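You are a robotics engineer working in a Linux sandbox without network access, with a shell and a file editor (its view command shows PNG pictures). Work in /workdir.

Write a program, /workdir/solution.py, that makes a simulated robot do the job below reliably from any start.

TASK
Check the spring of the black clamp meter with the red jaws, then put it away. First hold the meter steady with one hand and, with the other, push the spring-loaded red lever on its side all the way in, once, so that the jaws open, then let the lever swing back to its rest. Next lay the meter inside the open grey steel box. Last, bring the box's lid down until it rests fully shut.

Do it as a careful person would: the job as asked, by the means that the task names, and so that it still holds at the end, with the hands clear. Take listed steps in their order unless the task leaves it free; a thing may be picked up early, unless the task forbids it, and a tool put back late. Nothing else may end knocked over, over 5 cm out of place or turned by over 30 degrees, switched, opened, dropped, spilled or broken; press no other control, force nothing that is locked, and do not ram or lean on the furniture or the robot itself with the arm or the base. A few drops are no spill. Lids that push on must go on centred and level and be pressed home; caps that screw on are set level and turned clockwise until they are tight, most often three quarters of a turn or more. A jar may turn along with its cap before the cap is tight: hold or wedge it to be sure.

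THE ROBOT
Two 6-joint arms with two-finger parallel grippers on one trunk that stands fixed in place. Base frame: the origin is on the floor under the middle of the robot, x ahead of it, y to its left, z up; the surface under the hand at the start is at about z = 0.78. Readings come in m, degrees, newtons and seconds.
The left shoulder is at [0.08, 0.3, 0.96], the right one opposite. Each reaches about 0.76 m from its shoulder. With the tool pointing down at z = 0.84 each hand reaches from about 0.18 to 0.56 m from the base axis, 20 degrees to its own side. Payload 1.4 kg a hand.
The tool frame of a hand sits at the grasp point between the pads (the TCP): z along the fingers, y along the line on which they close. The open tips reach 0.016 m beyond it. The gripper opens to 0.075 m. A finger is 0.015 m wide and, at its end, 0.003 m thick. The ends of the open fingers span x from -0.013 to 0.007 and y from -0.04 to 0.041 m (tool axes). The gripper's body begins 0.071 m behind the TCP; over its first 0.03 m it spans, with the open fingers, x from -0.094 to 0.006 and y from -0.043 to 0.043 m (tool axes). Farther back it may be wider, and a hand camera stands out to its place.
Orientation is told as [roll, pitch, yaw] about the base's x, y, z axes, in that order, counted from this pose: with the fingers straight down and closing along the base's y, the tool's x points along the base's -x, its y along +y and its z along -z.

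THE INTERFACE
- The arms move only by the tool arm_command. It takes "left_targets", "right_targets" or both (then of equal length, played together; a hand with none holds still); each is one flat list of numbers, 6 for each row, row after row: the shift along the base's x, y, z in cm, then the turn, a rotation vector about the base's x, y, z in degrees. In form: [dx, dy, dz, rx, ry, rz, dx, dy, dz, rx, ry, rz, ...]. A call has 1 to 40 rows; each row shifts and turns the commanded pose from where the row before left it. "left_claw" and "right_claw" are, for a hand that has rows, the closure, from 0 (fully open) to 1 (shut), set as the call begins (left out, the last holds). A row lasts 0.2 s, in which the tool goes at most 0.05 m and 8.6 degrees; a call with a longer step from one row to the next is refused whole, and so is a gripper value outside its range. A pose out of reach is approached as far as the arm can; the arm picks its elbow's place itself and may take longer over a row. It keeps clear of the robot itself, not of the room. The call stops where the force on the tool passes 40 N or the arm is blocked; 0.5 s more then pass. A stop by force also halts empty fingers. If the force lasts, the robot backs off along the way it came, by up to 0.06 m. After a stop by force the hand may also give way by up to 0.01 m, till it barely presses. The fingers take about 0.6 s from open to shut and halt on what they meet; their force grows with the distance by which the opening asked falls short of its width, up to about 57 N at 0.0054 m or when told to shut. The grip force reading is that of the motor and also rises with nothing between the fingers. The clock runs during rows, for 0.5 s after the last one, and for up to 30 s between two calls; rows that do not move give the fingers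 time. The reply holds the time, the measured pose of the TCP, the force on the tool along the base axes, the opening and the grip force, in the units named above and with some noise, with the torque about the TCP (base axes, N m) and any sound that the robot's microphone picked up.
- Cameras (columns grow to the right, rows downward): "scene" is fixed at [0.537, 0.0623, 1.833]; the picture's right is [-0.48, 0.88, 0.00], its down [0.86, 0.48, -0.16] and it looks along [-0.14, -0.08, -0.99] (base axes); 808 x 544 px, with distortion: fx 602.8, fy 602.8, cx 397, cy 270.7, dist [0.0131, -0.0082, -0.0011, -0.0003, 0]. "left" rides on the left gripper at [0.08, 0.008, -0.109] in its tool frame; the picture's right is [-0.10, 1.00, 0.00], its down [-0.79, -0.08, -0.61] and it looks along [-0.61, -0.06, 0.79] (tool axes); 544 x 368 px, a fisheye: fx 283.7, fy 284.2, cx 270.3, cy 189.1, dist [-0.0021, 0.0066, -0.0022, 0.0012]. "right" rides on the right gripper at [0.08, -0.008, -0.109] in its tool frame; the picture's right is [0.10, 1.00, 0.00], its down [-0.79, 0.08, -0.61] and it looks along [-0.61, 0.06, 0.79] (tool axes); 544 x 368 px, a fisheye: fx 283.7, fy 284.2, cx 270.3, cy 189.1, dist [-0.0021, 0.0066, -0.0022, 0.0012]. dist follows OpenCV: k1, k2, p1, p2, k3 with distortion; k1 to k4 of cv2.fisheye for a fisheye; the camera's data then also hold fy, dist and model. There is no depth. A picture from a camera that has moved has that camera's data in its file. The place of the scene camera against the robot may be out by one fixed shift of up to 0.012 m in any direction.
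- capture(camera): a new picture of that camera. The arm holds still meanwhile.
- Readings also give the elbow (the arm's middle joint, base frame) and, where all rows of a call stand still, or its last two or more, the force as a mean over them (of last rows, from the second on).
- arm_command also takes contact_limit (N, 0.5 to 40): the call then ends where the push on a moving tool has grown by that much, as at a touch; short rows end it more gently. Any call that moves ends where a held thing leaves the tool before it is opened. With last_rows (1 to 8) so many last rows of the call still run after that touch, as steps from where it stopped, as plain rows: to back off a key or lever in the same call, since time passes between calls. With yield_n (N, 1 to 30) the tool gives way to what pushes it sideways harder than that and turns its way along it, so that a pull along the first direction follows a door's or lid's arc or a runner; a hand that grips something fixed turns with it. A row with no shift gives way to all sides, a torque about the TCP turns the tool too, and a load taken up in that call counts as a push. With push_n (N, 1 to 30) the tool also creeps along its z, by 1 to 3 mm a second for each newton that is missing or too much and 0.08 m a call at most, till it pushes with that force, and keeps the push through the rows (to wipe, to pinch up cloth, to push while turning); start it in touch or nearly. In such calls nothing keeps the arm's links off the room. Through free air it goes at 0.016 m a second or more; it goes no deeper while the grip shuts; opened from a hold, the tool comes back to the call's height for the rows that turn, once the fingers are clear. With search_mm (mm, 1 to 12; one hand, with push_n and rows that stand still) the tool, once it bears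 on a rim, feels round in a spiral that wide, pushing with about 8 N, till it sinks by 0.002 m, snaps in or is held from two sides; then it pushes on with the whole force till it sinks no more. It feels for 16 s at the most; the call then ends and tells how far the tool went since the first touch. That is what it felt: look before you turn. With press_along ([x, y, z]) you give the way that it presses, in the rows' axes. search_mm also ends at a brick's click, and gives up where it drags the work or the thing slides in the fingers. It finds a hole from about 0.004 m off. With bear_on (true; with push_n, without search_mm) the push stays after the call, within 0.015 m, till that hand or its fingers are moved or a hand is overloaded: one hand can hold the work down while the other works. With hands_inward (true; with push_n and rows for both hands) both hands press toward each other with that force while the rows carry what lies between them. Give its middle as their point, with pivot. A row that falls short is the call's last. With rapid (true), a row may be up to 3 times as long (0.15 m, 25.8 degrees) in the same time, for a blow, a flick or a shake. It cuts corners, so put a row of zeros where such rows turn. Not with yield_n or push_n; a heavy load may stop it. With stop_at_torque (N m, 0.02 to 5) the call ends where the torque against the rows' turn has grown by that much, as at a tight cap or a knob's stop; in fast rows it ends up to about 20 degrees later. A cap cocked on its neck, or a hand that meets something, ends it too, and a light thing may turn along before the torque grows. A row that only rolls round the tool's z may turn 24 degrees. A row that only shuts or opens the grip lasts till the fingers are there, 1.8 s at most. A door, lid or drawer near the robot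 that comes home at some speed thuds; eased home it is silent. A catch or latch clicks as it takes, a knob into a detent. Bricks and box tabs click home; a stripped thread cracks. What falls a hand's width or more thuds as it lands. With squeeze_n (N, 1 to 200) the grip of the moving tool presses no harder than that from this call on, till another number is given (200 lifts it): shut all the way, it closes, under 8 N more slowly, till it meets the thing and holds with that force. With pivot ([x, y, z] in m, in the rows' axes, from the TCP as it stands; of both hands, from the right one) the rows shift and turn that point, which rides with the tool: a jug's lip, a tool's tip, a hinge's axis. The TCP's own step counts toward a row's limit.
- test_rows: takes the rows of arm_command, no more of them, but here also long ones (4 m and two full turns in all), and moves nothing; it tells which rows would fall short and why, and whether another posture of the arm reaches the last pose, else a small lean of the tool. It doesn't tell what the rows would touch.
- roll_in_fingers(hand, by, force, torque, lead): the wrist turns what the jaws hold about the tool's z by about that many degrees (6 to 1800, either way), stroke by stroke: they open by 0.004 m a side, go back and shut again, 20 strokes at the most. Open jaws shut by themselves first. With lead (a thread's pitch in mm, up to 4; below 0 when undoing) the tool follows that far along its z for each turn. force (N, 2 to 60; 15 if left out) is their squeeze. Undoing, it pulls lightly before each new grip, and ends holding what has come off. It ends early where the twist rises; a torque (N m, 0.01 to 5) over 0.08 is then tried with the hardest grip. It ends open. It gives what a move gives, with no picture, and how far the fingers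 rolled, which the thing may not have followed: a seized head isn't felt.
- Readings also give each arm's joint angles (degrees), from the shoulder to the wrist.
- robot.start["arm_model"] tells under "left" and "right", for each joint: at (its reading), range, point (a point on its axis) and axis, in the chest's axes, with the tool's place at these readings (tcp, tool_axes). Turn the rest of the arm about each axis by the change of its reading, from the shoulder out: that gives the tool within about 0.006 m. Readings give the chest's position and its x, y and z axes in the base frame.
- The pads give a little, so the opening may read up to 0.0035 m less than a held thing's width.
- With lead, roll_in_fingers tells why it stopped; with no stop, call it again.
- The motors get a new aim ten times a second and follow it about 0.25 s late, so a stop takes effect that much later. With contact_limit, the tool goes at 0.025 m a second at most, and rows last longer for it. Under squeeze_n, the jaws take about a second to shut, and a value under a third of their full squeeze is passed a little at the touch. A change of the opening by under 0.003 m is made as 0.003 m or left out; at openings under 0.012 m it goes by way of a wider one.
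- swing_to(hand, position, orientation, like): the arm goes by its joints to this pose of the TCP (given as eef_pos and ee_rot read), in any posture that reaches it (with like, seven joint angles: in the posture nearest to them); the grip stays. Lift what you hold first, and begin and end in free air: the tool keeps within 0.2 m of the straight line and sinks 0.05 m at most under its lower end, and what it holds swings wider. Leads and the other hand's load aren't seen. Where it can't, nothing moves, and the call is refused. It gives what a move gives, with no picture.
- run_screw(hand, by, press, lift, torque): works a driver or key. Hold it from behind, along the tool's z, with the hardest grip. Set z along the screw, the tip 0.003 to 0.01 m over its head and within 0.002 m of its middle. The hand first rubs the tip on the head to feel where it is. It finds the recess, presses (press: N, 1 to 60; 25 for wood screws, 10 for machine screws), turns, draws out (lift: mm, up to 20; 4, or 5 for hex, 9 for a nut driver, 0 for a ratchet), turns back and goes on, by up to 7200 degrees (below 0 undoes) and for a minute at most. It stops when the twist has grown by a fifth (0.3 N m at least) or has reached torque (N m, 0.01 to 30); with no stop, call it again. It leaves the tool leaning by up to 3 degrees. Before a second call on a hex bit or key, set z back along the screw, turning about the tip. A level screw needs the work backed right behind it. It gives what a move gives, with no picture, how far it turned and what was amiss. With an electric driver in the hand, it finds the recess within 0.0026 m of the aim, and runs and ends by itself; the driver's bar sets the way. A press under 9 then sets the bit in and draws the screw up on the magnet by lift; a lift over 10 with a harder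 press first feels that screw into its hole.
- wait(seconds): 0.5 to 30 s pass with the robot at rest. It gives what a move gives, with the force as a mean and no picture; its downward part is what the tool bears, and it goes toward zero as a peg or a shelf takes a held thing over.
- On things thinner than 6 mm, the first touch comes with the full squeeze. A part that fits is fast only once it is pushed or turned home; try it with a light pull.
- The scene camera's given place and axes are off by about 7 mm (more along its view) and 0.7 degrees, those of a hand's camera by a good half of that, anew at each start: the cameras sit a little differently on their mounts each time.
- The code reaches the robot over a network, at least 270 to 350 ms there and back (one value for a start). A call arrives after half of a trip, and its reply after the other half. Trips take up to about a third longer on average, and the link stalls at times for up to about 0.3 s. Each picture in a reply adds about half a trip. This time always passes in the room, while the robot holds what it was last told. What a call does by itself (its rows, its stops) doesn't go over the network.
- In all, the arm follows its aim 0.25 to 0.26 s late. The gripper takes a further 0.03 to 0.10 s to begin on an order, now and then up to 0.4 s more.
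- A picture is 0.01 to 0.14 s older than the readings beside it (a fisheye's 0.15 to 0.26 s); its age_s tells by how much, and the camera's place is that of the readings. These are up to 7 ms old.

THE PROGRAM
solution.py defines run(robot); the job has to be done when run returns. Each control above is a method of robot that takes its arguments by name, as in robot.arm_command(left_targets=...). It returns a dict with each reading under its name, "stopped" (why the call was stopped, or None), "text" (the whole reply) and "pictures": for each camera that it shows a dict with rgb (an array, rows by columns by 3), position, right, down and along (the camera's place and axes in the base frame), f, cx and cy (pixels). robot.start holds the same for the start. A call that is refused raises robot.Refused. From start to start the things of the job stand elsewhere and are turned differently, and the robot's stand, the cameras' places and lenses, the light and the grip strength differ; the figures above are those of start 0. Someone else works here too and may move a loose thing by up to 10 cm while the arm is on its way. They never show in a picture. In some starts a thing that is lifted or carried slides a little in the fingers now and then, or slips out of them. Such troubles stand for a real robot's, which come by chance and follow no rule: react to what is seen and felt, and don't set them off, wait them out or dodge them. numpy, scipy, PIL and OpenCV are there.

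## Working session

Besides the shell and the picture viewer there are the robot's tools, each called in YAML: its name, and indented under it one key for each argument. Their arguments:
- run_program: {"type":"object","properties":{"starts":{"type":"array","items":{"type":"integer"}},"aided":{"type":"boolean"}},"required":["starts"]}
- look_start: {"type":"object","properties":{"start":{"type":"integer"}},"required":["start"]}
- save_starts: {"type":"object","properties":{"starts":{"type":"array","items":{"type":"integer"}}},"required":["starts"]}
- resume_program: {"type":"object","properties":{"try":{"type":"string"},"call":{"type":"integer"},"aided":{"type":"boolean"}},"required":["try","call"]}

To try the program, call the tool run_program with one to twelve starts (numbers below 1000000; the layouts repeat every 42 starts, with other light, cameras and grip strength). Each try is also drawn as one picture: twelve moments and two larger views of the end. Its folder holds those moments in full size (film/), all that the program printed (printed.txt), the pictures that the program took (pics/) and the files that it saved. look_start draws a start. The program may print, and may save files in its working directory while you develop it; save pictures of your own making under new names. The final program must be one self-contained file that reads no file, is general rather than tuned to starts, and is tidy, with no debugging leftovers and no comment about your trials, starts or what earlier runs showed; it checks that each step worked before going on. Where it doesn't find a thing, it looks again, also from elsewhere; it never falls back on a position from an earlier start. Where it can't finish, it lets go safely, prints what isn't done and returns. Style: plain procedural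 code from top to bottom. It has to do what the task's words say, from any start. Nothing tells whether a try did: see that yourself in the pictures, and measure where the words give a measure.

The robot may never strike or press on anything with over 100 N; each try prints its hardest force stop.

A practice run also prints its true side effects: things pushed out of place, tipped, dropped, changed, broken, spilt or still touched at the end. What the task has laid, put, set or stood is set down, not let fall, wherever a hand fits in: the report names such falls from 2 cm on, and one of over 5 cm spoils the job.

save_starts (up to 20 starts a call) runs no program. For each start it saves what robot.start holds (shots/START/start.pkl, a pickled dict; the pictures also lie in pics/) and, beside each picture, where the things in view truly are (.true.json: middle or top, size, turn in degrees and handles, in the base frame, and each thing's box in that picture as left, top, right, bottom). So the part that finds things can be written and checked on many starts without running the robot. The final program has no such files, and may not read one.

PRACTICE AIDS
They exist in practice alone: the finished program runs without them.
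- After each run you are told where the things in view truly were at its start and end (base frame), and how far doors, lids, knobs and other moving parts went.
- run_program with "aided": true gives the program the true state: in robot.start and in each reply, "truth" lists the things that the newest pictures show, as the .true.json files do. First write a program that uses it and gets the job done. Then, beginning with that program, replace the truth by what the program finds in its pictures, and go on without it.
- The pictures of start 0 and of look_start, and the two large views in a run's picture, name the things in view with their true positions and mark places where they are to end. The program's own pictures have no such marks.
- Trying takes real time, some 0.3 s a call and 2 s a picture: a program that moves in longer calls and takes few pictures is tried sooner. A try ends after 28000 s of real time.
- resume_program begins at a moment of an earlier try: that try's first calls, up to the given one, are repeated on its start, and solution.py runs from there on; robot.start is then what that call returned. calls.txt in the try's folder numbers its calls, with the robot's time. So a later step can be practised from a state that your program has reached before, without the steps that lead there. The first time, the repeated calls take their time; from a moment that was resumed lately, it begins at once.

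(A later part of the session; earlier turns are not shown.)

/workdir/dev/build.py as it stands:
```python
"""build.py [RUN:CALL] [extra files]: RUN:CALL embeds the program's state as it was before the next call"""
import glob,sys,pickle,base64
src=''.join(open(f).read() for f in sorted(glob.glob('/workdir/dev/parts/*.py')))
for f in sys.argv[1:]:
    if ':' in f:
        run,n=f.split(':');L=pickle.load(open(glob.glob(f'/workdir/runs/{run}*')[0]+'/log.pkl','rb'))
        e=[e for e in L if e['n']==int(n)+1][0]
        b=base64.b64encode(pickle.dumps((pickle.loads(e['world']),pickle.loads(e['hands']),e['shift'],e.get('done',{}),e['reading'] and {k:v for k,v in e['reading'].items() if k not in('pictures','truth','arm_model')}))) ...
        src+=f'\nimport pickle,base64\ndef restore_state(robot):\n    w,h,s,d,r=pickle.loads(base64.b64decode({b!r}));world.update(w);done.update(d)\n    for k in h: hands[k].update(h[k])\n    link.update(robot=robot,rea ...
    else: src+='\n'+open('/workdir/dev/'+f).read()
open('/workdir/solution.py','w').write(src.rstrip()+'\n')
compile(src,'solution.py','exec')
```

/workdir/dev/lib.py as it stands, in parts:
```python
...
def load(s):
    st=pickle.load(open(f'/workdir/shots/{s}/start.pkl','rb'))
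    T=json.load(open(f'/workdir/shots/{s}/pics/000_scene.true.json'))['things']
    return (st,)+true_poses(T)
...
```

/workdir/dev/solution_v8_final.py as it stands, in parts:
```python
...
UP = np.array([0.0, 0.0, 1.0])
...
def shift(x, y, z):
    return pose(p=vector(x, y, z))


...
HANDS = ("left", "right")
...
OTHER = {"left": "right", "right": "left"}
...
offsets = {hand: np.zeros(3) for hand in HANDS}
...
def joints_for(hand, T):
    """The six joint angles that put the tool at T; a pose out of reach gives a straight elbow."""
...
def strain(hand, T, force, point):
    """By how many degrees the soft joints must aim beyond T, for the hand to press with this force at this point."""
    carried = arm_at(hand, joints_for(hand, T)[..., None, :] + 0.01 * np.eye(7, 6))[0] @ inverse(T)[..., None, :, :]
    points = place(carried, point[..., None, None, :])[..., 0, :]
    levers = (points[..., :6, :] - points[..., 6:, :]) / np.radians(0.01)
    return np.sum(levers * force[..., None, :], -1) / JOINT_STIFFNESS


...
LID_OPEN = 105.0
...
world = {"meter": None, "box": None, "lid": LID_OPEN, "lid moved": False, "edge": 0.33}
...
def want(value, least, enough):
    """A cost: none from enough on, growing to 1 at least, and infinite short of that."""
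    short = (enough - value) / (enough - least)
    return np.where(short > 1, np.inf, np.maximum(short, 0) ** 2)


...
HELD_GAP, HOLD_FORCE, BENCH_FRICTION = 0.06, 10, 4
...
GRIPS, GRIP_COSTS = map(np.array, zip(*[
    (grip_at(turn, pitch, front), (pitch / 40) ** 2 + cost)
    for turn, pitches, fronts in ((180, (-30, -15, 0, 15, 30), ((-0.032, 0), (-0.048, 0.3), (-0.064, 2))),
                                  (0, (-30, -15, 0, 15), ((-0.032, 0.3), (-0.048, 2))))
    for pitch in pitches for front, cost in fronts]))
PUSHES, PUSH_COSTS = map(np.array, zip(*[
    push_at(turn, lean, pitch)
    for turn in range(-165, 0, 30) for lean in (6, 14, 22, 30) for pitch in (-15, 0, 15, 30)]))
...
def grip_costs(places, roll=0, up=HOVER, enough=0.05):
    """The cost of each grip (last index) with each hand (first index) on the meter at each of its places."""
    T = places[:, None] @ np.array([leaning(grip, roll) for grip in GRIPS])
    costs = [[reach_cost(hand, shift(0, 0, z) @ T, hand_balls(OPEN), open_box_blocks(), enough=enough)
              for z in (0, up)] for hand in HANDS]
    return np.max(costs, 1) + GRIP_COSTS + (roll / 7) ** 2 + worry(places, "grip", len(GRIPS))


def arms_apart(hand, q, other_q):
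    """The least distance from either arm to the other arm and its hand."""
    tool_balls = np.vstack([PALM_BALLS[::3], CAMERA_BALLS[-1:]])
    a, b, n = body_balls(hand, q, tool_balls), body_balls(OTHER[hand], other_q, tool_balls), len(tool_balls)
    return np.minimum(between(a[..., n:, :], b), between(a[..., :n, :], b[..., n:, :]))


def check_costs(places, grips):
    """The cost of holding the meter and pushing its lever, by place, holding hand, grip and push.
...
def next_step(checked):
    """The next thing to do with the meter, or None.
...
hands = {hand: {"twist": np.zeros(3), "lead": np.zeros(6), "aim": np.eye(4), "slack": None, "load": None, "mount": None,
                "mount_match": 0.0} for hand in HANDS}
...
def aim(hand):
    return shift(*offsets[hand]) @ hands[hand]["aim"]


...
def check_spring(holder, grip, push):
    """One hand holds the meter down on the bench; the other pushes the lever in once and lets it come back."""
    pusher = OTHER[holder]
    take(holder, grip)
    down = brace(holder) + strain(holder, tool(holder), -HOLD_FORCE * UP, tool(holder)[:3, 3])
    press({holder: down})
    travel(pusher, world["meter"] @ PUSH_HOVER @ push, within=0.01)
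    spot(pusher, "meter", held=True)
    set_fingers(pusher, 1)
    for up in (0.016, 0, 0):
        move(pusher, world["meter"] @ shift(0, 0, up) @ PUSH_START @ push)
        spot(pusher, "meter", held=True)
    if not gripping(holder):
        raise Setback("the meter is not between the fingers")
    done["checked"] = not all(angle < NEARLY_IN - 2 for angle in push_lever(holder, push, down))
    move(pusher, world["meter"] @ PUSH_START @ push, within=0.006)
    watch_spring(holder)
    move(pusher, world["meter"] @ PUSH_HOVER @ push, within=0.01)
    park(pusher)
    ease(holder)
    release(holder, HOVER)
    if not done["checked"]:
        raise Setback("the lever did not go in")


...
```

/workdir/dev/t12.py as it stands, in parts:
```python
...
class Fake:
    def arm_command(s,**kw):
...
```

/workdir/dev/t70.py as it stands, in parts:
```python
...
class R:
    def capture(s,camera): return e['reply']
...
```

```bash
cd /workdir; grep -n "blocked" runs/071_start70003/trace.txt | head -3; n=$(grep -n "blocked" runs/071_start70003/trace.txt | head -1 | cut -d: -f1); sed -n "$((n-24)),$((n+14))p" runs/071_start70003/trace.txt | cut -c1-170; sed -n 60,140p dev/debug.py | cut -c1-220
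```

```text
119:65 t132 l 5 stopped in row 2 (left hand): the arm was blocked (arm near the other arm); the commanded pose is now the measured one [ 483.4 -160.3  793.1] F [1.1 0.9 0.3] gap 0.0 stops so far: 1 stopped in row 2 (left hand): the arm was blocked (arm near the other arm); the commanded pose is now the measured one
  fit 47 meter 0.89/123 a-0.0 mv50 n1
48 cap left lever -0.0 lid 105.0 M (497 -189 795 y-180) 0 B (564 174 780 y-114) 0
  adopt left offset [-4.7 21.9  1.9] twist [ 2.2  1.8 -2.4] mount 0.94
  fit 48 meter 0.91/123 a-0.0 mv52 n1
49 t113 l 2  [ 483.3 -122.7  793.1] F [-3.5  3.5  2. ] gap 0.0 
50 t114 l 1  [ 483.3 -127.4  797.3] F [-3.4  3.9  0.1] gap 0.0 
51 t116 l 2  [ 492.3 -134.9  807.3] F [-4.   4.9  2. ] gap 0.0 
52 t117 l 2  [ 494.  -137.8  807.1] F [-3.   4.4  2.3] gap 0.0 
53 t118 l 1  [ 494.9 -140.3  806.7] F [-4.   6.3  4.9] gap 0.0 
54 t119 l 1  [ 497.1 -144.6  806.2] F [-7.6 11.   7.1] gap 0.0 
55 t120 l 2  [ 498.  -141.7  790.9] F [-6.5 11.2  6. ] gap 0.0 
56 t121 l 3  [ 497.4 -142.2  791.9] F [ 4.8 -0.2  1.6] gap 0.0 
57 t123 l 2  [ 497.  -142.2  792.4] F [ 7.5 -2.2 -1. ] gap 0.0 
58 t124 l 2  [ 485.3 -145.   793.2] F [ 5.3  0.3 -1.8] gap 0.0 
59 t125 l 3  [ 475.3 -151.3  795.1] F [-2.2  4.3 -1.5] gap 0.0 
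60 t127 l 3  [ 477.5 -152.1  794.4] F [-8.9 11.5  0.9] gap 0.0 
61 t129 l 7  [ 484.7 -162.3  794.7] F [-7.5 15.6  0.6] gap 0.0 
62 cap left lever 0.1 lid 105.0 M (506 -200 796 y-179) 1 B (564 174 780 y-114) 0
63 cap right lever 0.1 lid 105.0 M (506 -200 796 y-179) 1 B (564 174 780 y-114) 0
64 cap scene lever 0.1 lid 105.0 M (506 -200 796 y-179) 1 B (564 174 780 y-114) 0
  fit 62 meter 0.72/176 a-0.3 mv32 n3
  fit 63 meter 0.85/114 a0.0 mv6 n3
  fit 64 meter 0.46/27 a-2.0 mv12 n3
  angle -0.3 true 0.1 pusher at [ 13.6 -28.5   1.6]
65 t132 l 5 stopped in row 2 (left hand): the arm was blocked (arm near the other arm); the commanded pose is now the measured one [ 483.4 -160.3  793.1] F [1.1 0.9 0.3] 
66 t134 l 6  [ 486.8 -121.1  796.7] F [ 4.7 -3.4 -2.3] gap 0.0 stops so far: 1
67 t137 l 8  [486.7 -91.5 849.8] F [ 7.1 -6.5 -1.7] gap 0.0 stops so far: 1
68 t143 l 26  [236.7 548.3 949.3] F [-2.7 -4.  -2.2] gap 0.0 stops so far: 1
69 t145 l 1  [236.6 548.5 949.3] F [-1.8 -2.6 -1.2] gap 75.0 stops so far: 1
70 t146 r 1  [ 562.4 -197.9  796.9] F [ 2.8 -0.6  0.1] gap 74.7 stops so far: 1
71 t148 r 8  [ 558.7 -197.3  848.2] F [ 0.9  0.  -1.5] gap 74.7 stops so far: 1
  !! next_move the lever did not go in
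72 t151 r 9  [ 527.  -180.4  946.7] F [ 1.1  0.  -1. ] gap 74.7 stops so far: 1
73 t157 r 22  [ 233.4 -552.8  947.4] F [-1.3  4.3 -2.7] gap 74.7 stops so far: 1
74 cap scene lever -0.0 lid 105.0 M (506 -200 795 y-178) 0 B (564 174 780 y-114) 0
  fit 74 box 0.83/232 a105.0 mv68 n1
  survey missing [] edge 0.452 (502 -178 795 y-179) (562 185 780 y-115)
75 cap scene lever -0.0 lid 105.0 M (506 -200 795 y-178) 0 B (564 174 780 y-114) 0
  fit 75 meter 0.76/209 a-0.0 mv38 n1
                        b=_best_of(F);say('  fit',e['n'],kind,'%.2f/%d a%.1f mv%d n%d'%(b['match'],b['points'],b['angle'],b['moving'],len(F)))
        if after: after(r,*a)
        return r
    globals()[name]=f
def _step(r,*a):
    if r is None: return say('== NONE')
    if r[0]=='drag': return say('== drag',r[1],r[2],1000*r[3][:2],'from',_p(world['meter']))
    m='== check %s g%d p%d'%r[1:] if r[0]=='check' else '== carry %s g%d roll%d to %s%s'%(*r[1:4],_p(r[4]),' BOX' if in_box(r[4]) else '')
    say(m,'from',_p(world['meter']))
_wrap('spot',None);_wrap('survey',lambda r,*a:say('  survey missing',r,'edge %.3f'%world['edge'],*[_p(world[k]) for k in('meter','box') if world[k] is not None]))
_wrap('check_load',lambda r,h:say('  load',_err(inverse(hands[h]['load']),np.eye(4))[:3],'tilt %.1f'%tilt_of(tool(h)@hands[h]['load'])))
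_wrap('lever_angle',lambda r,h:say('  angle %.1f'%r,'true',TRUTH.get('lever'),'pusher at',(inverse(world['meter'])@tool(OTHER[h]))[:3,3]*1000))
_wrap('lid_angle',lambda r,h:say('  lidangle %.1f'%r,'true',TRUTH.get('lid'),'offset',1000*offsets[h]));_wrap('next_step',_step);_wrap('next_move',None);_wrap('stand_back',None)
_wrap('plan_lid',lambda r:say('== lid',r and (r[0],r[1],len(r[2]))))
_run=run
def run(robot):
    try: _run(Spy(robot))
    finally: pickle.dump(LOG,open('log.pkl','wb'))
```

```bash
cd /workdir; sed -n 753,765p dev/solution_v8_final.py; sed -n '/^def plan_check/,/^def /p' dev/solution_v8_final.py | head -60;  sed -n '/^def press/,/^def /p;/^def arms_apart/,/^def /p' dev/solution_v8_final.py; sed -n 850,885p dev/solution_v8_final.py
```

```text
# ---------------------------------------------------------------- planning the work on the meter
# Grips, pushes and touches are poses of the tool in the meter's frame. Where a hand cannot do the next step, the meter
# is first carried to a place on the bench where it can. Where the fingers do not fit round it, it is dragged out.

HELD_GAP, HOLD_FORCE, BENCH_FRICTION = 0.06, 10, 4
# The push goes by small steps up to a first force or bend of the arm. Then the lever is looked at after each of the
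# higher forces; once it is nearly in, the next takes it to its stop.
FIRST_FORCE, FIRST_BEND, PUSH_FORCES = 8, 0.04, (11, 14, 17, 20)
NEARLY_IN, FULLY_IN = 20, 23
HOVER, OVER_BENCH, OVER_BOX = 0.06, 0.022, 0.07
PUSH_START, PUSH_HOVER, TOUCH_HOVER = shift(0.009, -0.028, 0), shift(0.009, -0.055, 0.05), shift(0, 0, -0.045)
ROLLS, TOO_TIGHT = (0, -6, 6, -12, 12), 8

def arms_apart(hand, q, other_q):
    """The least distance from either arm to the other arm and its hand."""
    tool_balls = np.vstack([PALM_BALLS[::3], CAMERA_BALLS[-1:]])
    a, b, n = body_balls(hand, q, tool_balls), body_balls(OTHER[hand], other_q, tool_balls), len(tool_balls)
    return np.minimum(between(a[..., n:, :], b), between(a[..., :n, :], b[..., n:, :]))


def check_costs(places, grips):
def press(*stages):
    """Takes the aims of braced hands through the stages. A stage gives each hand's joint angles.

    If one hand can go no farther, the other goes on alone.
    """
    braced = [hand for hand in stages[0] if hands[hand]["slack"] is not None]
    while braced:
        q = [np.array([joints_for(hand, aim(hand)) for hand in braced])]
        for stage in stages:
            goal = np.clip([stage[hand] for hand in braced], JOINT_LOW, JOINT_HIGH)
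            q += list(np.linspace(q[-1], goal, 2 + min(int(abs(goal - q[-1]).max() / 1.5), 14))[1:])
        short = command({hand: rows_along(arm_at(hand, way)[0]) for hand, way in zip(braced, np.swapaxes(q, 0, 1))})
        braced, stages = [hand for hand in braced if short and hand not in short], stages[-1:]


def ease(hand):
    The arms must have room both where they are and where they aim while they press.
    """
    gaps = between(place_balls(GRIPS, hand_balls(HELD_GAP))[:, None], place_balls(PUSHES, hand_balls(0)))
    pair = 2 * want(gaps, 0.01, 0.03) + PUSH_COSTS
    usable, blocks, way = np.isfinite(pair).any(0), obstacles(False), places[:, :3, 1]
    total, shunned = np.full((len(places), 2) + pair.shape, np.inf), worry(places, "push", len(PUSHES))
    for k, (holder, pusher) in enumerate(OTHER.items()):
        held = np.isfinite(grips[k]).any(1)
        push = np.full((len(places), len(PUSHES)), np.inf)
        push[np.ix_(held, usable)] = np.max(
            [reach_cost(pusher, places[held, None] @ stage @ PUSHES[usable], hand_balls(gap), blocks)
             for stage, gap in ((np.eye(4), 0), (PUSH_START, 0), (PUSH_HOVER, OPEN))], 0)
        i, p = np.nonzero(np.isfinite(push))
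        T = places[i] @ PUSHES[p]
        q, per_newton = joints_for(pusher, T), strain(pusher, T, way[i], T[:, :3, 3])
        bent = q + PUSH_FORCES[0] * per_newton
        lag = apart(arm_at(pusher, bent)[0], T)[0]
        push[i, p] += (want(joint_room(bent + [0, 0, 8, 0, 0, 0]), 0, 6) + 2 * want(bent[:, 2], 30, 75)
                       + (np.maximum(lag - 0.05, 0) / 0.015) ** 2 + shunned[k, i, p])
        cost = grips[k, i] + pair[:, p].T + push[i, p, None]
        j, g = np.nonzero(np.isfinite(cost))
        T = places[i[j]] @ GRIPS[g]
        holding = joints_for(holder, T)
        back = strain(holder, T, -HOLD_FORCE * UP - (PUSH_FORCES[0] - BENCH_FRICTION) * way[i[j]], T[:, :3, 3])
        standing = arms_apart(holder, holding, q[j])
        aiming = np.minimum(arms_apart(holder, holding + back, (q + PUSH_FORCES[1] * per_newton)[j]),
                            clearance(body_balls(holder, holding + back, PALM_BALLS), stand_blocks()))
        total[i[j], k, g, p[j]] = cost[j, g] + 3 * want(standing, 0.015, 0.05) + 3 * want(aiming, -0.005, 0.025)
    return total


def room_costs(places):
    """What speaks against each of these places for the meter on the bench."""
    balls = place_balls(places, METER_BALLS)
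    return (want(clearance(balls, obstacles(False)), 0.025, 0.06)
            + want(balls[:, :10, 0].min(1) - world["edge"], 0.02, 0.045))
```

```bash
cd /workdir; python - <<'E'
import glob,re,numpy as np
rows=[]
for f in sorted(glob.glob('runs/0[4-7]*/trace.txt')):
    seq=[(float(a),float(b)) for a,b in re.findall(r'^  angle (\S+) true (\S+)',open(f).read(),re.M) if b!='None']
    on=[s for s in seq if s[1]>5]
    if on: rows.append((f.split('/')[1],on))
print(len(rows))
E=np.array([(m,t) for _,on in rows for m,t in on]);ok=np.isfinite(E[:,0])
print('n',len(E),'nan',(~ok).sum())
full=E[ok&(E[:,1]>23.7),0];print('true 24: measured pct',np.percentile(full,[0,2,5,10,25,50,75,100]).round(1),len(full))
part=E[ok&(E[:,1]<=23.7)];print('partial: err pct',np.percentile(part[:,0]-part[:,1],[0,5,25,50,75,95,100]).round(1),len(part))
for n,on in rows:
    if len(on)>2 or on[-1][1]<23.7 or (len(on)>1 and on[0][1]<23.7): print(n,on)
E
```

```text
56
n 94 nan 1
true 24: measured pct [14.2 21.2 21.7 22.  22.4 22.7 22.9 24.1] 87
partial: err pct [-1.7 -1.7 -1.6 -1.3 -0.9 -0.7 -0.7] 6
059_start213 [(18.1, 18.9), (21.6, 23.3), (21.9, 23.6)]
062_start235 [(22.2, 23.6), (21.2, 24.0)]
```

```bash
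cd /workdir; awk '$1>=60 && $1<=73' runs/070_start70003/calls.txt | tr '\n' ';'; cat > solution.py <<'E'
import numpy as np
def run(robot):
    def show(r):
        c = robot.capture(camera='left')
        T = {t['name']: t for t in c.get('truth', [])}
        m = T.get('clamp meter', {})
        print(T.get('clamp meter jaw lever', {}).get('now'), m.get('centre'), m.get('yaw'), m.get('tilt'), r['left_eef_pos'], r['left_ee_rot'], r['left_force'], r['right_force'], r['stopped'])
    show(robot.wait(seconds=0.5))
    for i in range(4):
        show(robot.arm_command(left_targets=[0, -0.8, 0, 0, 0, 0] + [0] * 6, right_targets=[0, 0.4, 0, 0, 0, 0] + [0] * 6))
E
```

```text
60 124.7 s arm_command;61 125.7 s arm_command;62 126.7 s arm_command;63 129.2 s arm_command;64 129.5 s capture;65 130.2 s capture;66 131.1 s capture;67 132.3 s arm_command;68 133.3 s arm_command;69 133.6 s capture;70 134.3 s capture;71 135.0 s capture;72 138.6 s arm_command;73 140.0 s arm_command;
```

resume_program:
  try: "070_start70003"
  call: 71
  aided: true

```text
start 70003: the program ran to its end; ended at 144 s after 10 calls; force stops 0; side effects: clamp meter is still touched; clamp meter jaw is still touched; picture: runs/072_start70003/film.png
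truly, at the start (base frame, m): clamp meter middle [0.516, -0.164, 0.795], turned -51.0 degrees; clamp meter jaw lever middle [0.524, -0.217, 0.795], turned to -0.0 degrees (shut 0.0, open 24.0); cash box top [0.564, 0.174, 0.784], turned -114.0 degrees; cash box lid middle [0.683, 0.12, 0.914], turned to 105.0 degrees (shut 0.0, open 105.0); cash box middle [0.564, 0.174, 0.806], turned -114.0 degrees; bit case latch middle [0.792, -0.361, 0.825], turned to -0.0 degrees (shut 0.0, open 100.0)
truly, at the end (base frame, m): clamp meter middle [0.495, -0.197, 0.796], turned -179.0 degrees; clamp meter jaw lever middle [0.45, -0.169, 0.795], turned to 7.0 degrees (shut 0.0, open 24.0); cash box top [0.564, 0.174, 0.784], turned -114.0 degrees; cash box lid middle [0.683, 0.12, 0.914], turned to 105.0 degrees (shut 0.0, open 105.0); bit case latch middle [0.792, -0.361, 0.825], turned to -0.0 degrees (shut 0.0, open 100.0); cash box middle [0.564, 0.174, 0.806], turned -114.0 degrees; wooden bit case middle [0.91, -0.348, 0.804], turned -83.0 degrees; bit case lid middle [0.914, -0.347, 0.835], turned to -0.0 degrees (shut 0.0, open 100.0); grinding point middle [0.963, -0.23, 0.813], turned -84.0 degrees; grinding point middle [0.965, -0.248, 0.813], turned -83.0 degrees; grinding point middle [0.968, -0.266, 0.813], turned -83.0 degrees; grinding point middle [0.97, -0.284, 0.813], turned -83.0 degrees; grinding point middle [0.974, -0.321, 0.813], turned -83.0 degrees; grinding point middle [0.976, -0.339, 0.813], turned -83.0 degrees; grinding point middle [0.978, -0.357, 0.813], turned -83.0 degrees
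truly, parts that move: clamp meter jaw lever turns from 0 (shut) to 24 (open) degrees: -0 at the start, -0 to 22.2 on the way, 7 at the end; cash box lid turns from 0 (shut) to 105 (open) degrees: 105 at the start, 105 to 105 on the way, 105 at the end; bit case latch turns from 0 (shut) to 100 (open) degrees: -0 at the start, -0 to -0 on the way, -0 at the end; bit case lid turns from 0 (shut) to 100 (open) degrees: -0 at the start, -0 to -0 on the way, -0 at the end
22.2 [0.494, -0.19, 0.795] -179.0 0 [0.4952, -0.1532, 0.7982] [-38.5, -1.5, 51.9] [-5.3, 14.2, -0.5] [3.6, -7.5, 12.8] None
-0.0 [0.495, -0.197, 0.796] -179.0 1 [0.4956, -0.1456, 0.793] [-36.9, -3.0, 52.6] [1.1, -1.6, 0.5] [3.5, -0.6, 0.8] stopped in row 1 (left hand): the arm was blocked (arm near the other arm); the commanded pose is now the measured one
1.3 [0.495, -0.197, 0.796] -179.0 1 [0.4961, -0.1464, 0.7928] [-36.2, -3.0, 52.6] [-6.7, 8.3, 1.2] [-1.2, -3.2, -0.5] None
7.7 [0.495, -0.197, 0.796] -179.0 2 [0.4981, -0.1503, 0.7932] [-36.0, -3.2, 53.0] [-6.0, 7.9, 1.8] [-7.9, -5.1, -0.9] None
7.1 [0.495, -0.197, 0.796] -179.0 2 [0.4985, -0.151, 0.7935] [-34.8, -4.0, 53.2] [-7.1, 11.9, 4.0] [-5.8, -5.8, -0.6] None
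```

```bash
cd /workdir; cp dev/solution_v8_final.py solution.py; wc -l solution.py
```

```text
1691 solution.py
```

```bash
cd /workdir; sed -n '/^def want/,/^def /p;/^def command/,/^def /p' solution.py; cat > dev/t70.py <<'E'
import glob,pickle,sys,numpy as np,importlib.util
sp=importlib.util.spec_from_file_location('S','/workdir/dev/solution_v8_final.py');S=importlib.util.module_from_spec(sp);sp.loader.exec_module(S)
out=[]
for f in sorted(glob.glob('/workdir/runs/0[4-7]*/log.pkl')):
    try: L=pickle.load(open(f,'rb'))
    except Exception as e: continue
    low=1;note=''
    for e,nx in zip(L,L[1:]):
        if e['name']=='arm_command' and 'left_targets' in e['kw'] and 'right_targets' in e['kw']:
            H=pickle.loads(nx['hands']);E=pickle.loads(e['hands'])
            if any(E[h].get('slack') is None for h in E): continue
            for h in H: S.hands[h].update(H[h])
            S.offsets.update(e['shift'])
            txt=e['reply']['text']
            try:
                q={h:S.joints_for(h,S.aim(h)) for h in H}
            except Exception as x: print(f,x);break
            d=float(S.arms_apart('left',q['left'],q['right']))
            if not e['reply']['stopped']: low=min(low,d)
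            if 'other arm' in txt: note+=' [%d d=%.0f %s]'%(e['n'],1000*d,'STOP' if e['reply']['stopped'] else 'short')
    if low<1: out.append((low,f.split('/')[3],note))
out.sort()
print(len(out),np.percentile([o[0] for o in out],[0,5,10,25,50,75]).round(3))
for o in out:
    if o[2] or o[0]<0.012: print('%.0f'%(1000*o[0]),o[1],o[2])
E
python dev/t70.py
```

```text
def want(value, least, enough):
    """A cost: none from enough on, growing to 1 at least, and infinite short of that."""
    short = (enough - value) / (enough - least)
    return np.where(short > 1, np.inf, np.maximum(short, 0) ** 2)


def reach_cost(hand, T, tool_balls, blocks, least=0.005, enough=0.05):
def command(rows, **claw):
    """Plays each hand's rows. Gives the hands that fell short of a row, which ends the call, and raises at a stop."""
    targets = {f"{hand}_targets": [float(v) for v in np.ravel(rows[hand])] for hand in rows}
    link["reading"] = reply = link["robot"].arm_command(**targets, **claw)
    link["click"] |= "click" in str(reply.get("heard"))
    if reply["stopped"]:
        for hand in HANDS:
            reset_aim(hand)
        raise Setback(f"the robot stopped ({reply['stopped']})")
    short = re.findall(r"(left|right) hand out of reach.*?row (\d+).*?short by ([\d.]+) m", reply["text"])
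    played = {hand: np.array(rows[hand][:int(short[0][1]) if short else None]) for hand in rows}
    for hand, _, missing in short:
        played[hand][-1] *= max(1 - 100 * float(missing) / (np.linalg.norm(played[hand][-1, :3]) + 1e-6), 0)
    for hand, state in ((hand, hands[hand]) for hand in rows):
        for row in played[hand]:
            state["aim"] = pose((spin(*row[3:]) @ state["aim"])[:3, :3], state["aim"][:3, 3] + row[:3] / 100)
    return [hand for hand, _, _ in short]


def rows_along(way):
56 [-0.011 -0.002  0.012  0.021  0.038  0.049]
-11 058_start1020 
-8 071_start70003  [65 d=53 STOP]
-7 059_start213 
-1 062_start233 
6 062_start232  [89 d=6 short] [94 d=7 short]
12 040_start69 
29 059_start215  [70 d=29 short]
```

```bash
cd /workdir; cat dev/t68.py | head -40 | cut -c1-200; sed -n '/^def next_step/,/^# ---/p' solution.py; nproc
```

```text
from t66 import *
C=cases();bad=pickle.load(open('bad.pkl','rb'))
for i in bad:
    setup(C[i]);t=time.time();r=plan_drag()
    print(C[i][0],None if r is None else (r[1][0],int(r[2]),np.round(1000*r[3][:2]).tolist()),'%.1fs'%(time.time()-t),end=' | ')
from show import get,restore
for run in ('059_start217','059_start214'):
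    L=get(run);restore([e for e in L if e['name']=='capture'][-1]);r=next_step(False);print(r[:3],r[3][:2])
def next_step(checked):
    """The next thing to do with the meter, or None.

    It is ("check", holding hand, grip's number, push's number), ("carry", hand, grip's number, roll, place) or
    ("drag", hand, touch's number, shift).
    """
    takes = np.array([grip_costs(world["meter"][None], roll) for roll in ROLLS])
    step = plan_drag() if takes.min() > TOO_TIGHT else None
    if step:
        return step
    places, wary = bench_places()
    elsewhere = ~near(places, world["meter"], 0.02, 10)
    places, wary = np.concatenate([world["meter"][None], places[elsewhere]]), np.r_[np.inf, wary[elsewhere]]
    grips = grip_costs(places)
    inside, ends = box_places()
    onward = by_stages(grips, wary, carry_costs(grips, ends))
    if not checked:
        batches = np.array_split(np.arange(len(places)), 1 + len(places) // 100)
        check = np.concatenate([check_costs(places[batch], grips[:, batch]) for batch in batches])
        stay = 2 * check.min((1, 2, 3)) + np.minimum(onward, 20)
        onward = by_stages(grips, wary, stay)
        if np.isfinite(stay[0]) and stay[0] <= onward[0] + 1:
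            k, g, p = np.unravel_index(check[0].argmin(), check[0].shape)
            return "check", HANDS[k], g, p
        inside, ends = inside[:0], ends[:, :0]
    far = 0.5 * np.linalg.norm(places[:, :2, 3] - places[0, :2, 3], axis=1)
    total = takes.min(0) + np.concatenate([ends, grips + (wary + onward + far)[:, None]], 1)
    if np.isinf(total.min()):
        return plan_drag()
    k, i, g = np.unravel_index(total.argmin(), total.shape)
    return "carry", HANDS[k], g, ROLLS[takes[:, k, 0, g].argmin()], np.concatenate([inside, places])[i]


# ---------------------------------------------------------------- planning the way of the lid
2
```

```bash
cd /workdir; sed -n 1,32p dev/t66.py | cut -c1-220; ls shots | wc -l
```

```text
from lib import *
import sys
def cases():
    if os.path.exists('cases.pkl'): return pickle.load(open('cases.pkl','rb'))
    rng=np.random.default_rng(1);out=[];seen=set()
    for s in STARTS:
        if s%42 in seen: continue
        st,M,B=load(s)
        if M is None or B is None: continue
        seen.add(s%42)
        v=d_view(st,st['pictures']['scene'],'scene');edge=bench_edge(v)
        edge=0.247+0.05*round((edge-0.25)/0.05)
        world.update(box=B,edge=edge,meter=M)
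        for k in range(6): out.append((s%42,'rest',edge,B,shift(*rng.normal(0,0.003,2),0)@M))
        n=0
        while n<40:
            a=rng.uniform(0,2*np.pi);d=rng.uniform(0.045,0.1)
            M2=shift(d*np.cos(a),d*np.sin(a),0)@M@spin(0,0,rng.uniform(-20,20));b=place_balls(M2,METER_BALLS)
            if clearance(b,[(B,*BOX_BASE)])<0.028 or clearance(b,room_blocks())<0.02 or M2[0,3]<edge+0.02: continue
            out.append((s%42,'moved',edge,B,shift(*rng.normal(0,0.003,2),0)@M2));n+=1
    pickle.dump(out,open('cases.pkl','wb'));return out
def setup(c): world.update(edge=c[2],box=c[3],meter=c[4],lid=LID_OPEN)
if __name__=='__main__':
    C=cases();bad=[]
    for i,c in enumerate(C):
        setup(c)
        t=np.array([grip_costs(c[4][None],r) for r in ROLLS])
        if np.isinf(t.min()): bad.append(i)
    import collections
    print(len(C),len(bad),collections.Counter((C[i][0],C[i][1]) for i in bad))
    pickle.dump(bad,open('bad.pkl','wb'))
159
```

```bash
cd /workdir/dev; cat lib.py | head -8 | cut -c1-200; cat > t71.py <<'E'
import sys,pickle,numpy as np,time
least,enough=sys.argv[1:3]
src=open('solution_v8_final.py').read().replace('want(aiming, -0.005, 0.025)',f'want(aiming, {least}, {enough})')
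exec(src)
C=pickle.load(open('cases.pkl','rb'))
by={}
for c in C: by.setdefault((c[0],c[1]),[]).append(c)
sel=[v[0] for k,v in by.items()]
res=[]
for c in sel:
    world.update(edge=c[2],box=c[3],meter=c[4],lid=LID_OPEN);n=0;r=None
    while n<6:
        r=next_step(False)
        if r is None or r[0]=='check': break
        world['meter']=r[4] if r[0]=='carry' else shift(*r[3])@world['meter'];n+=1
    if r is None or r[0]!='check': res.append((c[0],c[1],n,np.nan,np.nan));continue
    _,holder,g,p=r;pusher=OTHER[holder];M=world['meter'];way=M[:3,1]
    T=M@PUSHES[p];q=joints_for(pusher,T);pn=strain(pusher,T,way,T[:3,3])
    G=M@GRIPS[g];back=strain(holder,G,-HOLD_FORCE*UP-7*way,G[:3,3])
    a=float(arms_apart(holder,joints_for(holder,G)+back,q+14*pn))
    cost=check_costs(M[None],grip_costs(M[None]))[0,HANDS.index(holder),g,p]
    res.append((c[0],c[1],n,a,cost))
pickle.dump(res,open(f'aim_{least}_{enough}.pkl','wb'))
A=np.array([r[2:] for r in res],float)
print(least,enough,'cases',len(A),'none',np.isnan(A[:,1]).sum(),'carries',np.bincount(A[:,0].astype(int)),'aim pct',(1000*np.nanpercentile(A[:,1],[0,5,10,25,50])).round(),'cost pct',np.nanpercentile(A[:,2],[50,75,90,100]).round(1))
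print([(r[0],r[1][0],r[2],round(1000*r[3]) if r[3]==r[3] else None) for r in res if not r[3]>0.02])
E
export OMP_NUM_THREADS=1 OPENBLAS_NUM_THREADS=1
(timeout 560 python t71.py -0.005 0.025 > a1.txt 2>&1 &  timeout 560 python t71.py 0.008 0.035 > a2.txt 2>&1; wait); cat a1.txt a2.txt
```

```text
import glob,os,pickle,json,warnings,time
warnings.simplefilter('ignore')
for f in sorted(glob.glob('/workdir/dev/parts/*.py')): exec(compile(open(f).read(),f,'exec'))
np.set_printoptions(precision=4,suppress=True,linewidth=170)
STARTS=sorted(int(d) for d in os.listdir('/workdir/shots') if os.path.exists(f'/workdir/shots/{d}/start.pkl'))
def tilt_of(T):
    return np.degrees(np.arccos(np.clip(T[2, 2], -1, 1)))
```

```bash
cd /workdir/dev; export OMP_NUM_THREADS=1 OPENBLAS_NUM_THREADS=1
(python t71.py -0.005 0.025 > a1.txt 2>&1 &  python t71.py 0.008 0.035 > a2.txt 2>&1; wait); cat a1.txt a2.txt
```

```text
Still running in the background as job /tmp/bash_jobs.1000/3fbe21809e0c (pid 15988).
```

```bash
cd /workdir/dev; cat a1.txt a2.txt
```

```text
-0.005 0.025 cases 78 none 0 carries [ 1 64 11  2] aim pct [18. 18. 19. 31. 43.] cost pct [1.3 1.8 2.3 9. ]
[(6, 'm', 1, 19), (10, 'r', 1, 18), (21, 'r', 1, 19), (23, 'r', 1, 18), (26, 'r', 1, 19), (26, 'm', 1, 19), (29, 'r', 1, 18), (29, 'm', 1, 18), (38, 'r', 3, 18), (38, 'm', 3, 18)]
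0.008 0.035 cases 78 none 0 carries [ 1 63 12  2] aim pct [21. 30. 33. 38. 45.] cost pct [1.4 1.8 2.4 9. ]
[]
```

```bash
cd /workdir/dev; cp -r parts parts_v8b; sed -i 's/want(aiming, -0.005, 0.025)/want(aiming, 0.008, 0.035)/; s/^NEARLY_IN, FULLY_IN = 20, 23/NEARLY_IN, FULLY_IN = 21, 23/; s/angle < NEARLY_IN - 2 for/angle < NEARLY_IN - 3 for/' parts/*.py; python build.py; diff solution_v8_final.py ../solution.py; cp -r parts parts_v9; cp ../solution.py solution_v9_final.py; python build.py debug.py
```

```text
761c761
< NEARLY_IN, FULLY_IN = 20, 23
---
> NEARLY_IN, FULLY_IN = 21, 23
877c877
<         total[i[j], k, g, p[j]] = cost[j, g] + 3 * want(standing, 0.015, 0.05) + 3 * want(aiming, -0.005, 0.025)
---
>         total[i[j], k, g, p[j]] = cost[j, g] + 3 * want(standing, 0.015, 0.05) + 3 * want(aiming, 0.008, 0.035)
1529c1529
<     done["checked"] = not all(angle < NEARLY_IN - 2 for angle in push_lever(holder, push, down))
---
>     done["checked"] = not all(angle < NEARLY_IN - 3 for angle in push_lever(holder, push, down))
```

run_program:
  starts: [70003,213,1020,233]
  aided: true

```text
start 70003: the program ran to its end; ended at 322 s after 156 calls; force stops 0; side effects: none; picture: runs/073_start70003/film.png
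truly, at the start (base frame, m): clamp meter middle [0.516, -0.164, 0.795], turned -51.0 degrees; clamp meter jaw lever middle [0.524, -0.217, 0.795], turned to -0.0 degrees (shut 0.0, open 24.0); cash box top [0.564, 0.174, 0.784], turned -114.0 degrees; cash box lid middle [0.683, 0.12, 0.914], turned to 105.0 degrees (shut 0.0, open 105.0); cash box middle [0.564, 0.174, 0.806], turned -114.0 degrees; bit case latch middle [0.792, -0.361, 0.825], turned to -0.0 degrees (shut 0.0, open 100.0)
truly, at the end (base frame, m): clamp meter middle [0.568, 0.174, 0.799], turned 56.0 degrees; clamp meter jaw lever middle [0.615, 0.197, 0.799], turned to -0.0 degrees (shut 0.0, open 24.0); cash box top [0.564, 0.175, 0.784], turned -114.0 degrees; cash box lid middle [0.562, 0.176, 0.856], turned to -0.0 degrees (shut 0.0, open 105.0)
truly, parts that move: clamp meter jaw lever turns from 0 (shut) to 24 (open) degrees: -0 at the start, -0 to 23.8 on the way, -0 at the end; cash box lid turns from 0 (shut) to 105 (open) degrees: 105 at the start, -0 to 105 on the way, -0 at the end; bit case latch turns from 0 (shut) to 100 (open) degrees: -0 at the start, -0 to -0 on the way, -0 at the end; bit case lid turns from 0 (shut) to 100 (open) degrees: -0 at the start, -0 to -0 on the way, -0 at the end; carton end flap turns from -70 (shut) to 40 (open) degrees: -0.1 at the start, -0.1 to -0.1 on the way, -0.1 at the end; carton bottom flap turns from -100 (shut) to 30 (open) degrees: 0.1 at the start, 0.1 to 0.1 on the way, 0.1 at the end; carton top flap turns from -60 (shut) to 65 (open) degrees: 0 at the start, 0 to 0 on the way, 0 at the end
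Setback: the meter is not where it was
Done: the spring is checked and the meter is shut in the box.

start 213: the program ran to its end; ended at 358 s after 174 calls; force stops 0; side effects: none; picture: runs/073_start213/film.png
truly, at the start (base frame, m): clamp meter middle [0.543, -0.211, 0.795], turned -119.0 degrees; clamp meter jaw lever middle [0.498, -0.238, 0.795], turned to -0.0 degrees (shut 0.0, open 24.0); cash box top [0.533, 0.058, 0.784], turned -50.0 degrees; cash box lid middle [0.632, 0.142, 0.914], turned to 105.0 degrees (shut 0.0, open 105.0); cash box middle [0.533, 0.058, 0.806], turned -50.0 degrees; bit case latch middle [0.742, -0.411, 0.825], turned to -0.0 degrees (shut 0.0, open 100.0); inner red case latch middle [0.791, 0.426, 0.864], turned to 0.0 degrees (shut 0.0, open 110.0)
truly, at the end (base frame, m): clamp meter middle [0.539, 0.06, 0.799], turned -50.0 degrees; cash box lid middle [0.531, 0.056, 0.856], turned to -0.0 degrees (shut 0.0, open 105.0)
truly, parts that move: clamp meter jaw lever turns from 0 (shut) to 24 (open) degrees: -0 at the start, -0 to 24 on the way, -0 at the end; cash box lid turns from 0 (shut) to 105 (open) degrees: 105 at the start, -0 to 105 on the way, -0 at the end; bit case latch turns from 0 (shut) to 100 (open) degrees: -0 at the start, -0 to -0 on the way, -0 at the end; inner red case latch turns from 0 (shut) to 110 (open) degrees: 0 at the start, 0 to 0 on the way, 0 at the end; bit case lid turns from 0 (shut) to 100 (open) degrees: -0 at the start, -0 to -0 on the way, -0 at the end; carton end flap turns from -70 (shut) to 40 (open) degrees: -0.1 at the start, -0.1 to -0.1 on the way, -0.1 at the end; carton bottom flap turns from -100 (shut) to 30 (open) degrees: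 0.1 at the start, 0.1 to 0.1 on the way, 0.1 at the end
Setback: the meter is not where it was expected
Done: the spring is checked and the meter is shut in the box.

start 1020: the program ran to its end; ended at 279 s after 139 calls; force stops 0; side effects: none; picture: runs/073_start1020/film.png
truly, at the start (base frame, m): clamp meter middle [0.362, -0.252, 0.795], turned -131.0 degrees; clamp meter jaw lever middle [0.312, -0.27, 0.795], turned to -0.0 degrees (shut 0.0, open 24.0); cash box top [0.397, 0.2, 0.784], turned -88.0 degrees; cash box lid middle [0.527, 0.204, 0.914], turned to 105.0 degrees (shut 0.0, open 105.0); cash box middle [0.397, 0.2, 0.806], turned -88.0 degrees; bit case latch middle [0.642, -0.411, 0.825], turned to -0.0 degrees (shut 0.0, open 100.0); inner red case latch middle [0.691, 0.426, 0.864], turned to 0.0 degrees (shut 0.0, open 110.0); bit case lid middle [0.764, -0.397, 0.835], turned to -0.0 degrees (shut 0.0, open 100.0); wooden bit case middle [0.76, -0.398, 0.804], turned -83.0 degrees; grinding point middle [0.824, -0.371, 0.813], turned -83.0 degrees; grinding point middle [0.826, -0.389, 0.813], turned -83.0 degrees; grinding point middle [0.828, -0.407, 0.813], turned -83.0 degrees
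truly, at the end (base frame, m): clamp meter middle [0.396, 0.199, 0.799], turned 82.0 degrees; clamp meter jaw lever middle [0.429, 0.24, 0.799], turned to -0.0 degrees (shut 0.0, open 24.0); cash box top [0.397, 0.2, 0.784], turned -88.0 degrees; cash box lid middle [0.395, 0.2, 0.856], turned to -0.0 degrees (shut 0.0, open 105.0); cash box middle [0.397, 0.2, 0.806], turned -88.0 degrees
truly, parts that move: clamp meter jaw lever turns from 0 (shut) to 24 (open) degrees: -0 at the start, -0 to 24 on the way, -0 at the end; cash box lid turns from 0 (shut) to 105 (open) degrees: 105 at the start, -0 to 105 on the way, -0 at the end; bit case latch turns from 0 (shut) to 100 (open) degrees: -0 at the start, -0 to -0 on the way, -0 at the end; inner red case latch turns from 0 (shut) to 110 (open) degrees: 0 at the start, 0 to 0 on the way, 0 at the end; bit case lid turns from 0 (shut) to 100 (open) degrees: -0 at the start, -0 to -0 on the way, -0 at the end; carton end flap turns from -70 (shut) to 40 (open) degrees: -0.1 at the start, -0.1 to -0.1 on the way, -0.1 at the end; carton bottom flap turns from -100 (shut) to 30 (open) degrees: 0.1 at the start, 0.1 to 0.1 on the way, 0.1 at the end; carton top flap turns from -60 (shut) to 65 (open) degrees: 0 at the start, 0 to 0 on the way, 0 at the end
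Setback: the meter is not where it was
Done: the spring is checked and the meter is shut in the box.

start 233: the program ran to its end; ended at 273 s after 124 calls; force stops 0; side effects: none; picture: runs/073_start233/film.png
truly, at the start (base frame, m): clamp meter middle [0.465, -0.07, 0.795], turned 46.0 degrees; clamp meter jaw lever middle [0.516, -0.055, 0.795], turned to -0.0 degrees (shut 0.0, open 24.0); cash box top [0.357, 0.235, 0.784], turned -73.0 degrees; cash box lid middle [0.481, 0.274, 0.914], turned to 105.0 degrees (shut 0.0, open 105.0); cash box middle [0.357, 0.235, 0.806], turned -73.0 degrees; bit case latch middle [0.592, -0.361, 0.825], turned to -0.0 degrees (shut 0.0, open 100.0); bit case lid middle [0.714, -0.347, 0.835], turned to -0.0 degrees (shut 0.0, open 100.0); wooden bit case middle [0.71, -0.348, 0.804], turned -83.0 degrees; inner red case latch middle [0.641, 0.476, 0.864], turned to 0.0 degrees (shut 0.0, open 110.0)
truly, at the end (base frame, m): cash box lid middle [0.355, 0.234, 0.856], turned to -0.0 degrees (shut 0.0, open 105.0); cash box middle [0.357, 0.235, 0.806], turned -73.0 degrees; inner red case latch middle [0.641, 0.476, 0.864], turned to 0.0 degrees (shut 0.0, open 110.0); bit case latch middle [0.592, -0.361, 0.825], turned to -0.0 degrees (shut 0.0, open 100.0); outer red case latch middle [0.636, 0.735, 0.864], turned to 0.0 degrees (shut 0.0, open 110.0)
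truly, parts that move: clamp meter jaw lever turns from 0 (shut) to 24 (open) degrees: -0 at the start, -0 to 24 on the way, -0 at the end; cash box lid turns from 0 (shut) to 105 (open) degrees: 105 at the start, -0 to 105 on the way, -0 at the end; bit case latch turns from 0 (shut) to 100 (open) degrees: -0 at the start, -0 to -0 on the way, -0 at the end; bit case lid turns from 0 (shut) to 100 (open) degrees: -0 at the start, -0 to -0 on the way, -0 at the end; inner red case latch turns from 0 (shut) to 110 (open) degrees: 0 at the start, 0 to 0 on the way, 0 at the end; outer red case latch turns from 0 (shut) to 110 (open) degrees: 0 at the start, 0 to 0 on the way, 0 at the end; carton end flap turns from -70 (shut) to 40 (open) degrees: -0.1 at the start, -0.1 to -0.1 on the way, -0.1 at the end; carton bottom flap turns from -100 (shut) to 30 (open) degrees: 0.1 at the start, 0.1 to 0.1 on the way, 0.1 at the end
Setback: the meter is not where it was
Done: the spring is checked and the meter is shut in the box.
```

```bash
cd /workdir; cp dev/solution_v9_final.py solution.py; for f in runs/073_*/trace.txt; do echo $f; grep "== check\|  angle" $f | cut -c1-90; done; sed -i 's/0\[4-7\]\*/073*/; s/o\[0\]<0.012/True/' dev/t70.py; python dev/t70.py
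```

```text
runs/073_start1020/trace.txt
== check right g10 p23 from (361 -124 795 y151)
  angle 22.7 true 24.0 pusher at [ -2.4 -27.7   8.7]
  angle 22.6 true 24.0 pusher at [ -2.3 -23.9   8.7]
  angle 0.2 true -0.0 pusher at [  8.  -71.5   9.7]
runs/073_start213/trace.txt
== check right g7 p27 from (440 -224 795 y164)
== check left g16 p55 from (502 -152 795 y-45)
  angle 22.4 true 24.0 pusher at [ -0.2 -34.9   5.9]
  angle 22.3 true 24.0 pusher at [  0.6 -31.2   6.5]
  angle -0.2 true -0.0 pusher at [ 11.4 -66.2   3.4]
runs/073_start233/trace.txt
== check left g12 p34 from (396 -99 795 y15)
  angle 23.9 true 24.0 pusher at [ -6.3 -30.    7.1]
  angle 0.1 true -0.0 pusher at [  4.8 -66.2   4.9]
runs/073_start70003/trace.txt
== check left g16 p71 from (511 -147 795 y-51)
== check left g16 p58 from (553 -75 795 y-30)
  angle 22.3 true 23.7 pusher at [  0.5 -37.    8.1]
  angle 22.4 true 23.8 pusher at [  1.  -34.1   8.1]
  angle -0.5 true -0.0 pusher at [ 14.3 -70.8  10.9]
4 [0.009 0.012 0.015 0.023 0.032 0.045]
9 073_start70003 
28 073_start1020 
36 073_start213 
73 073_start233 
```

```bash
cd /workdir; cmp solution.py dev/solution_v9_final.py && echo same; grep -c "truth\|pickle\|open(" solution.py; awk 'length>120' solution.py | wc -l; ls runs | grep -E "start(745|717|752|726|740|743|724|735|737|720|754|755)$" | wc -l
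```

```text
same
0
0
0
```

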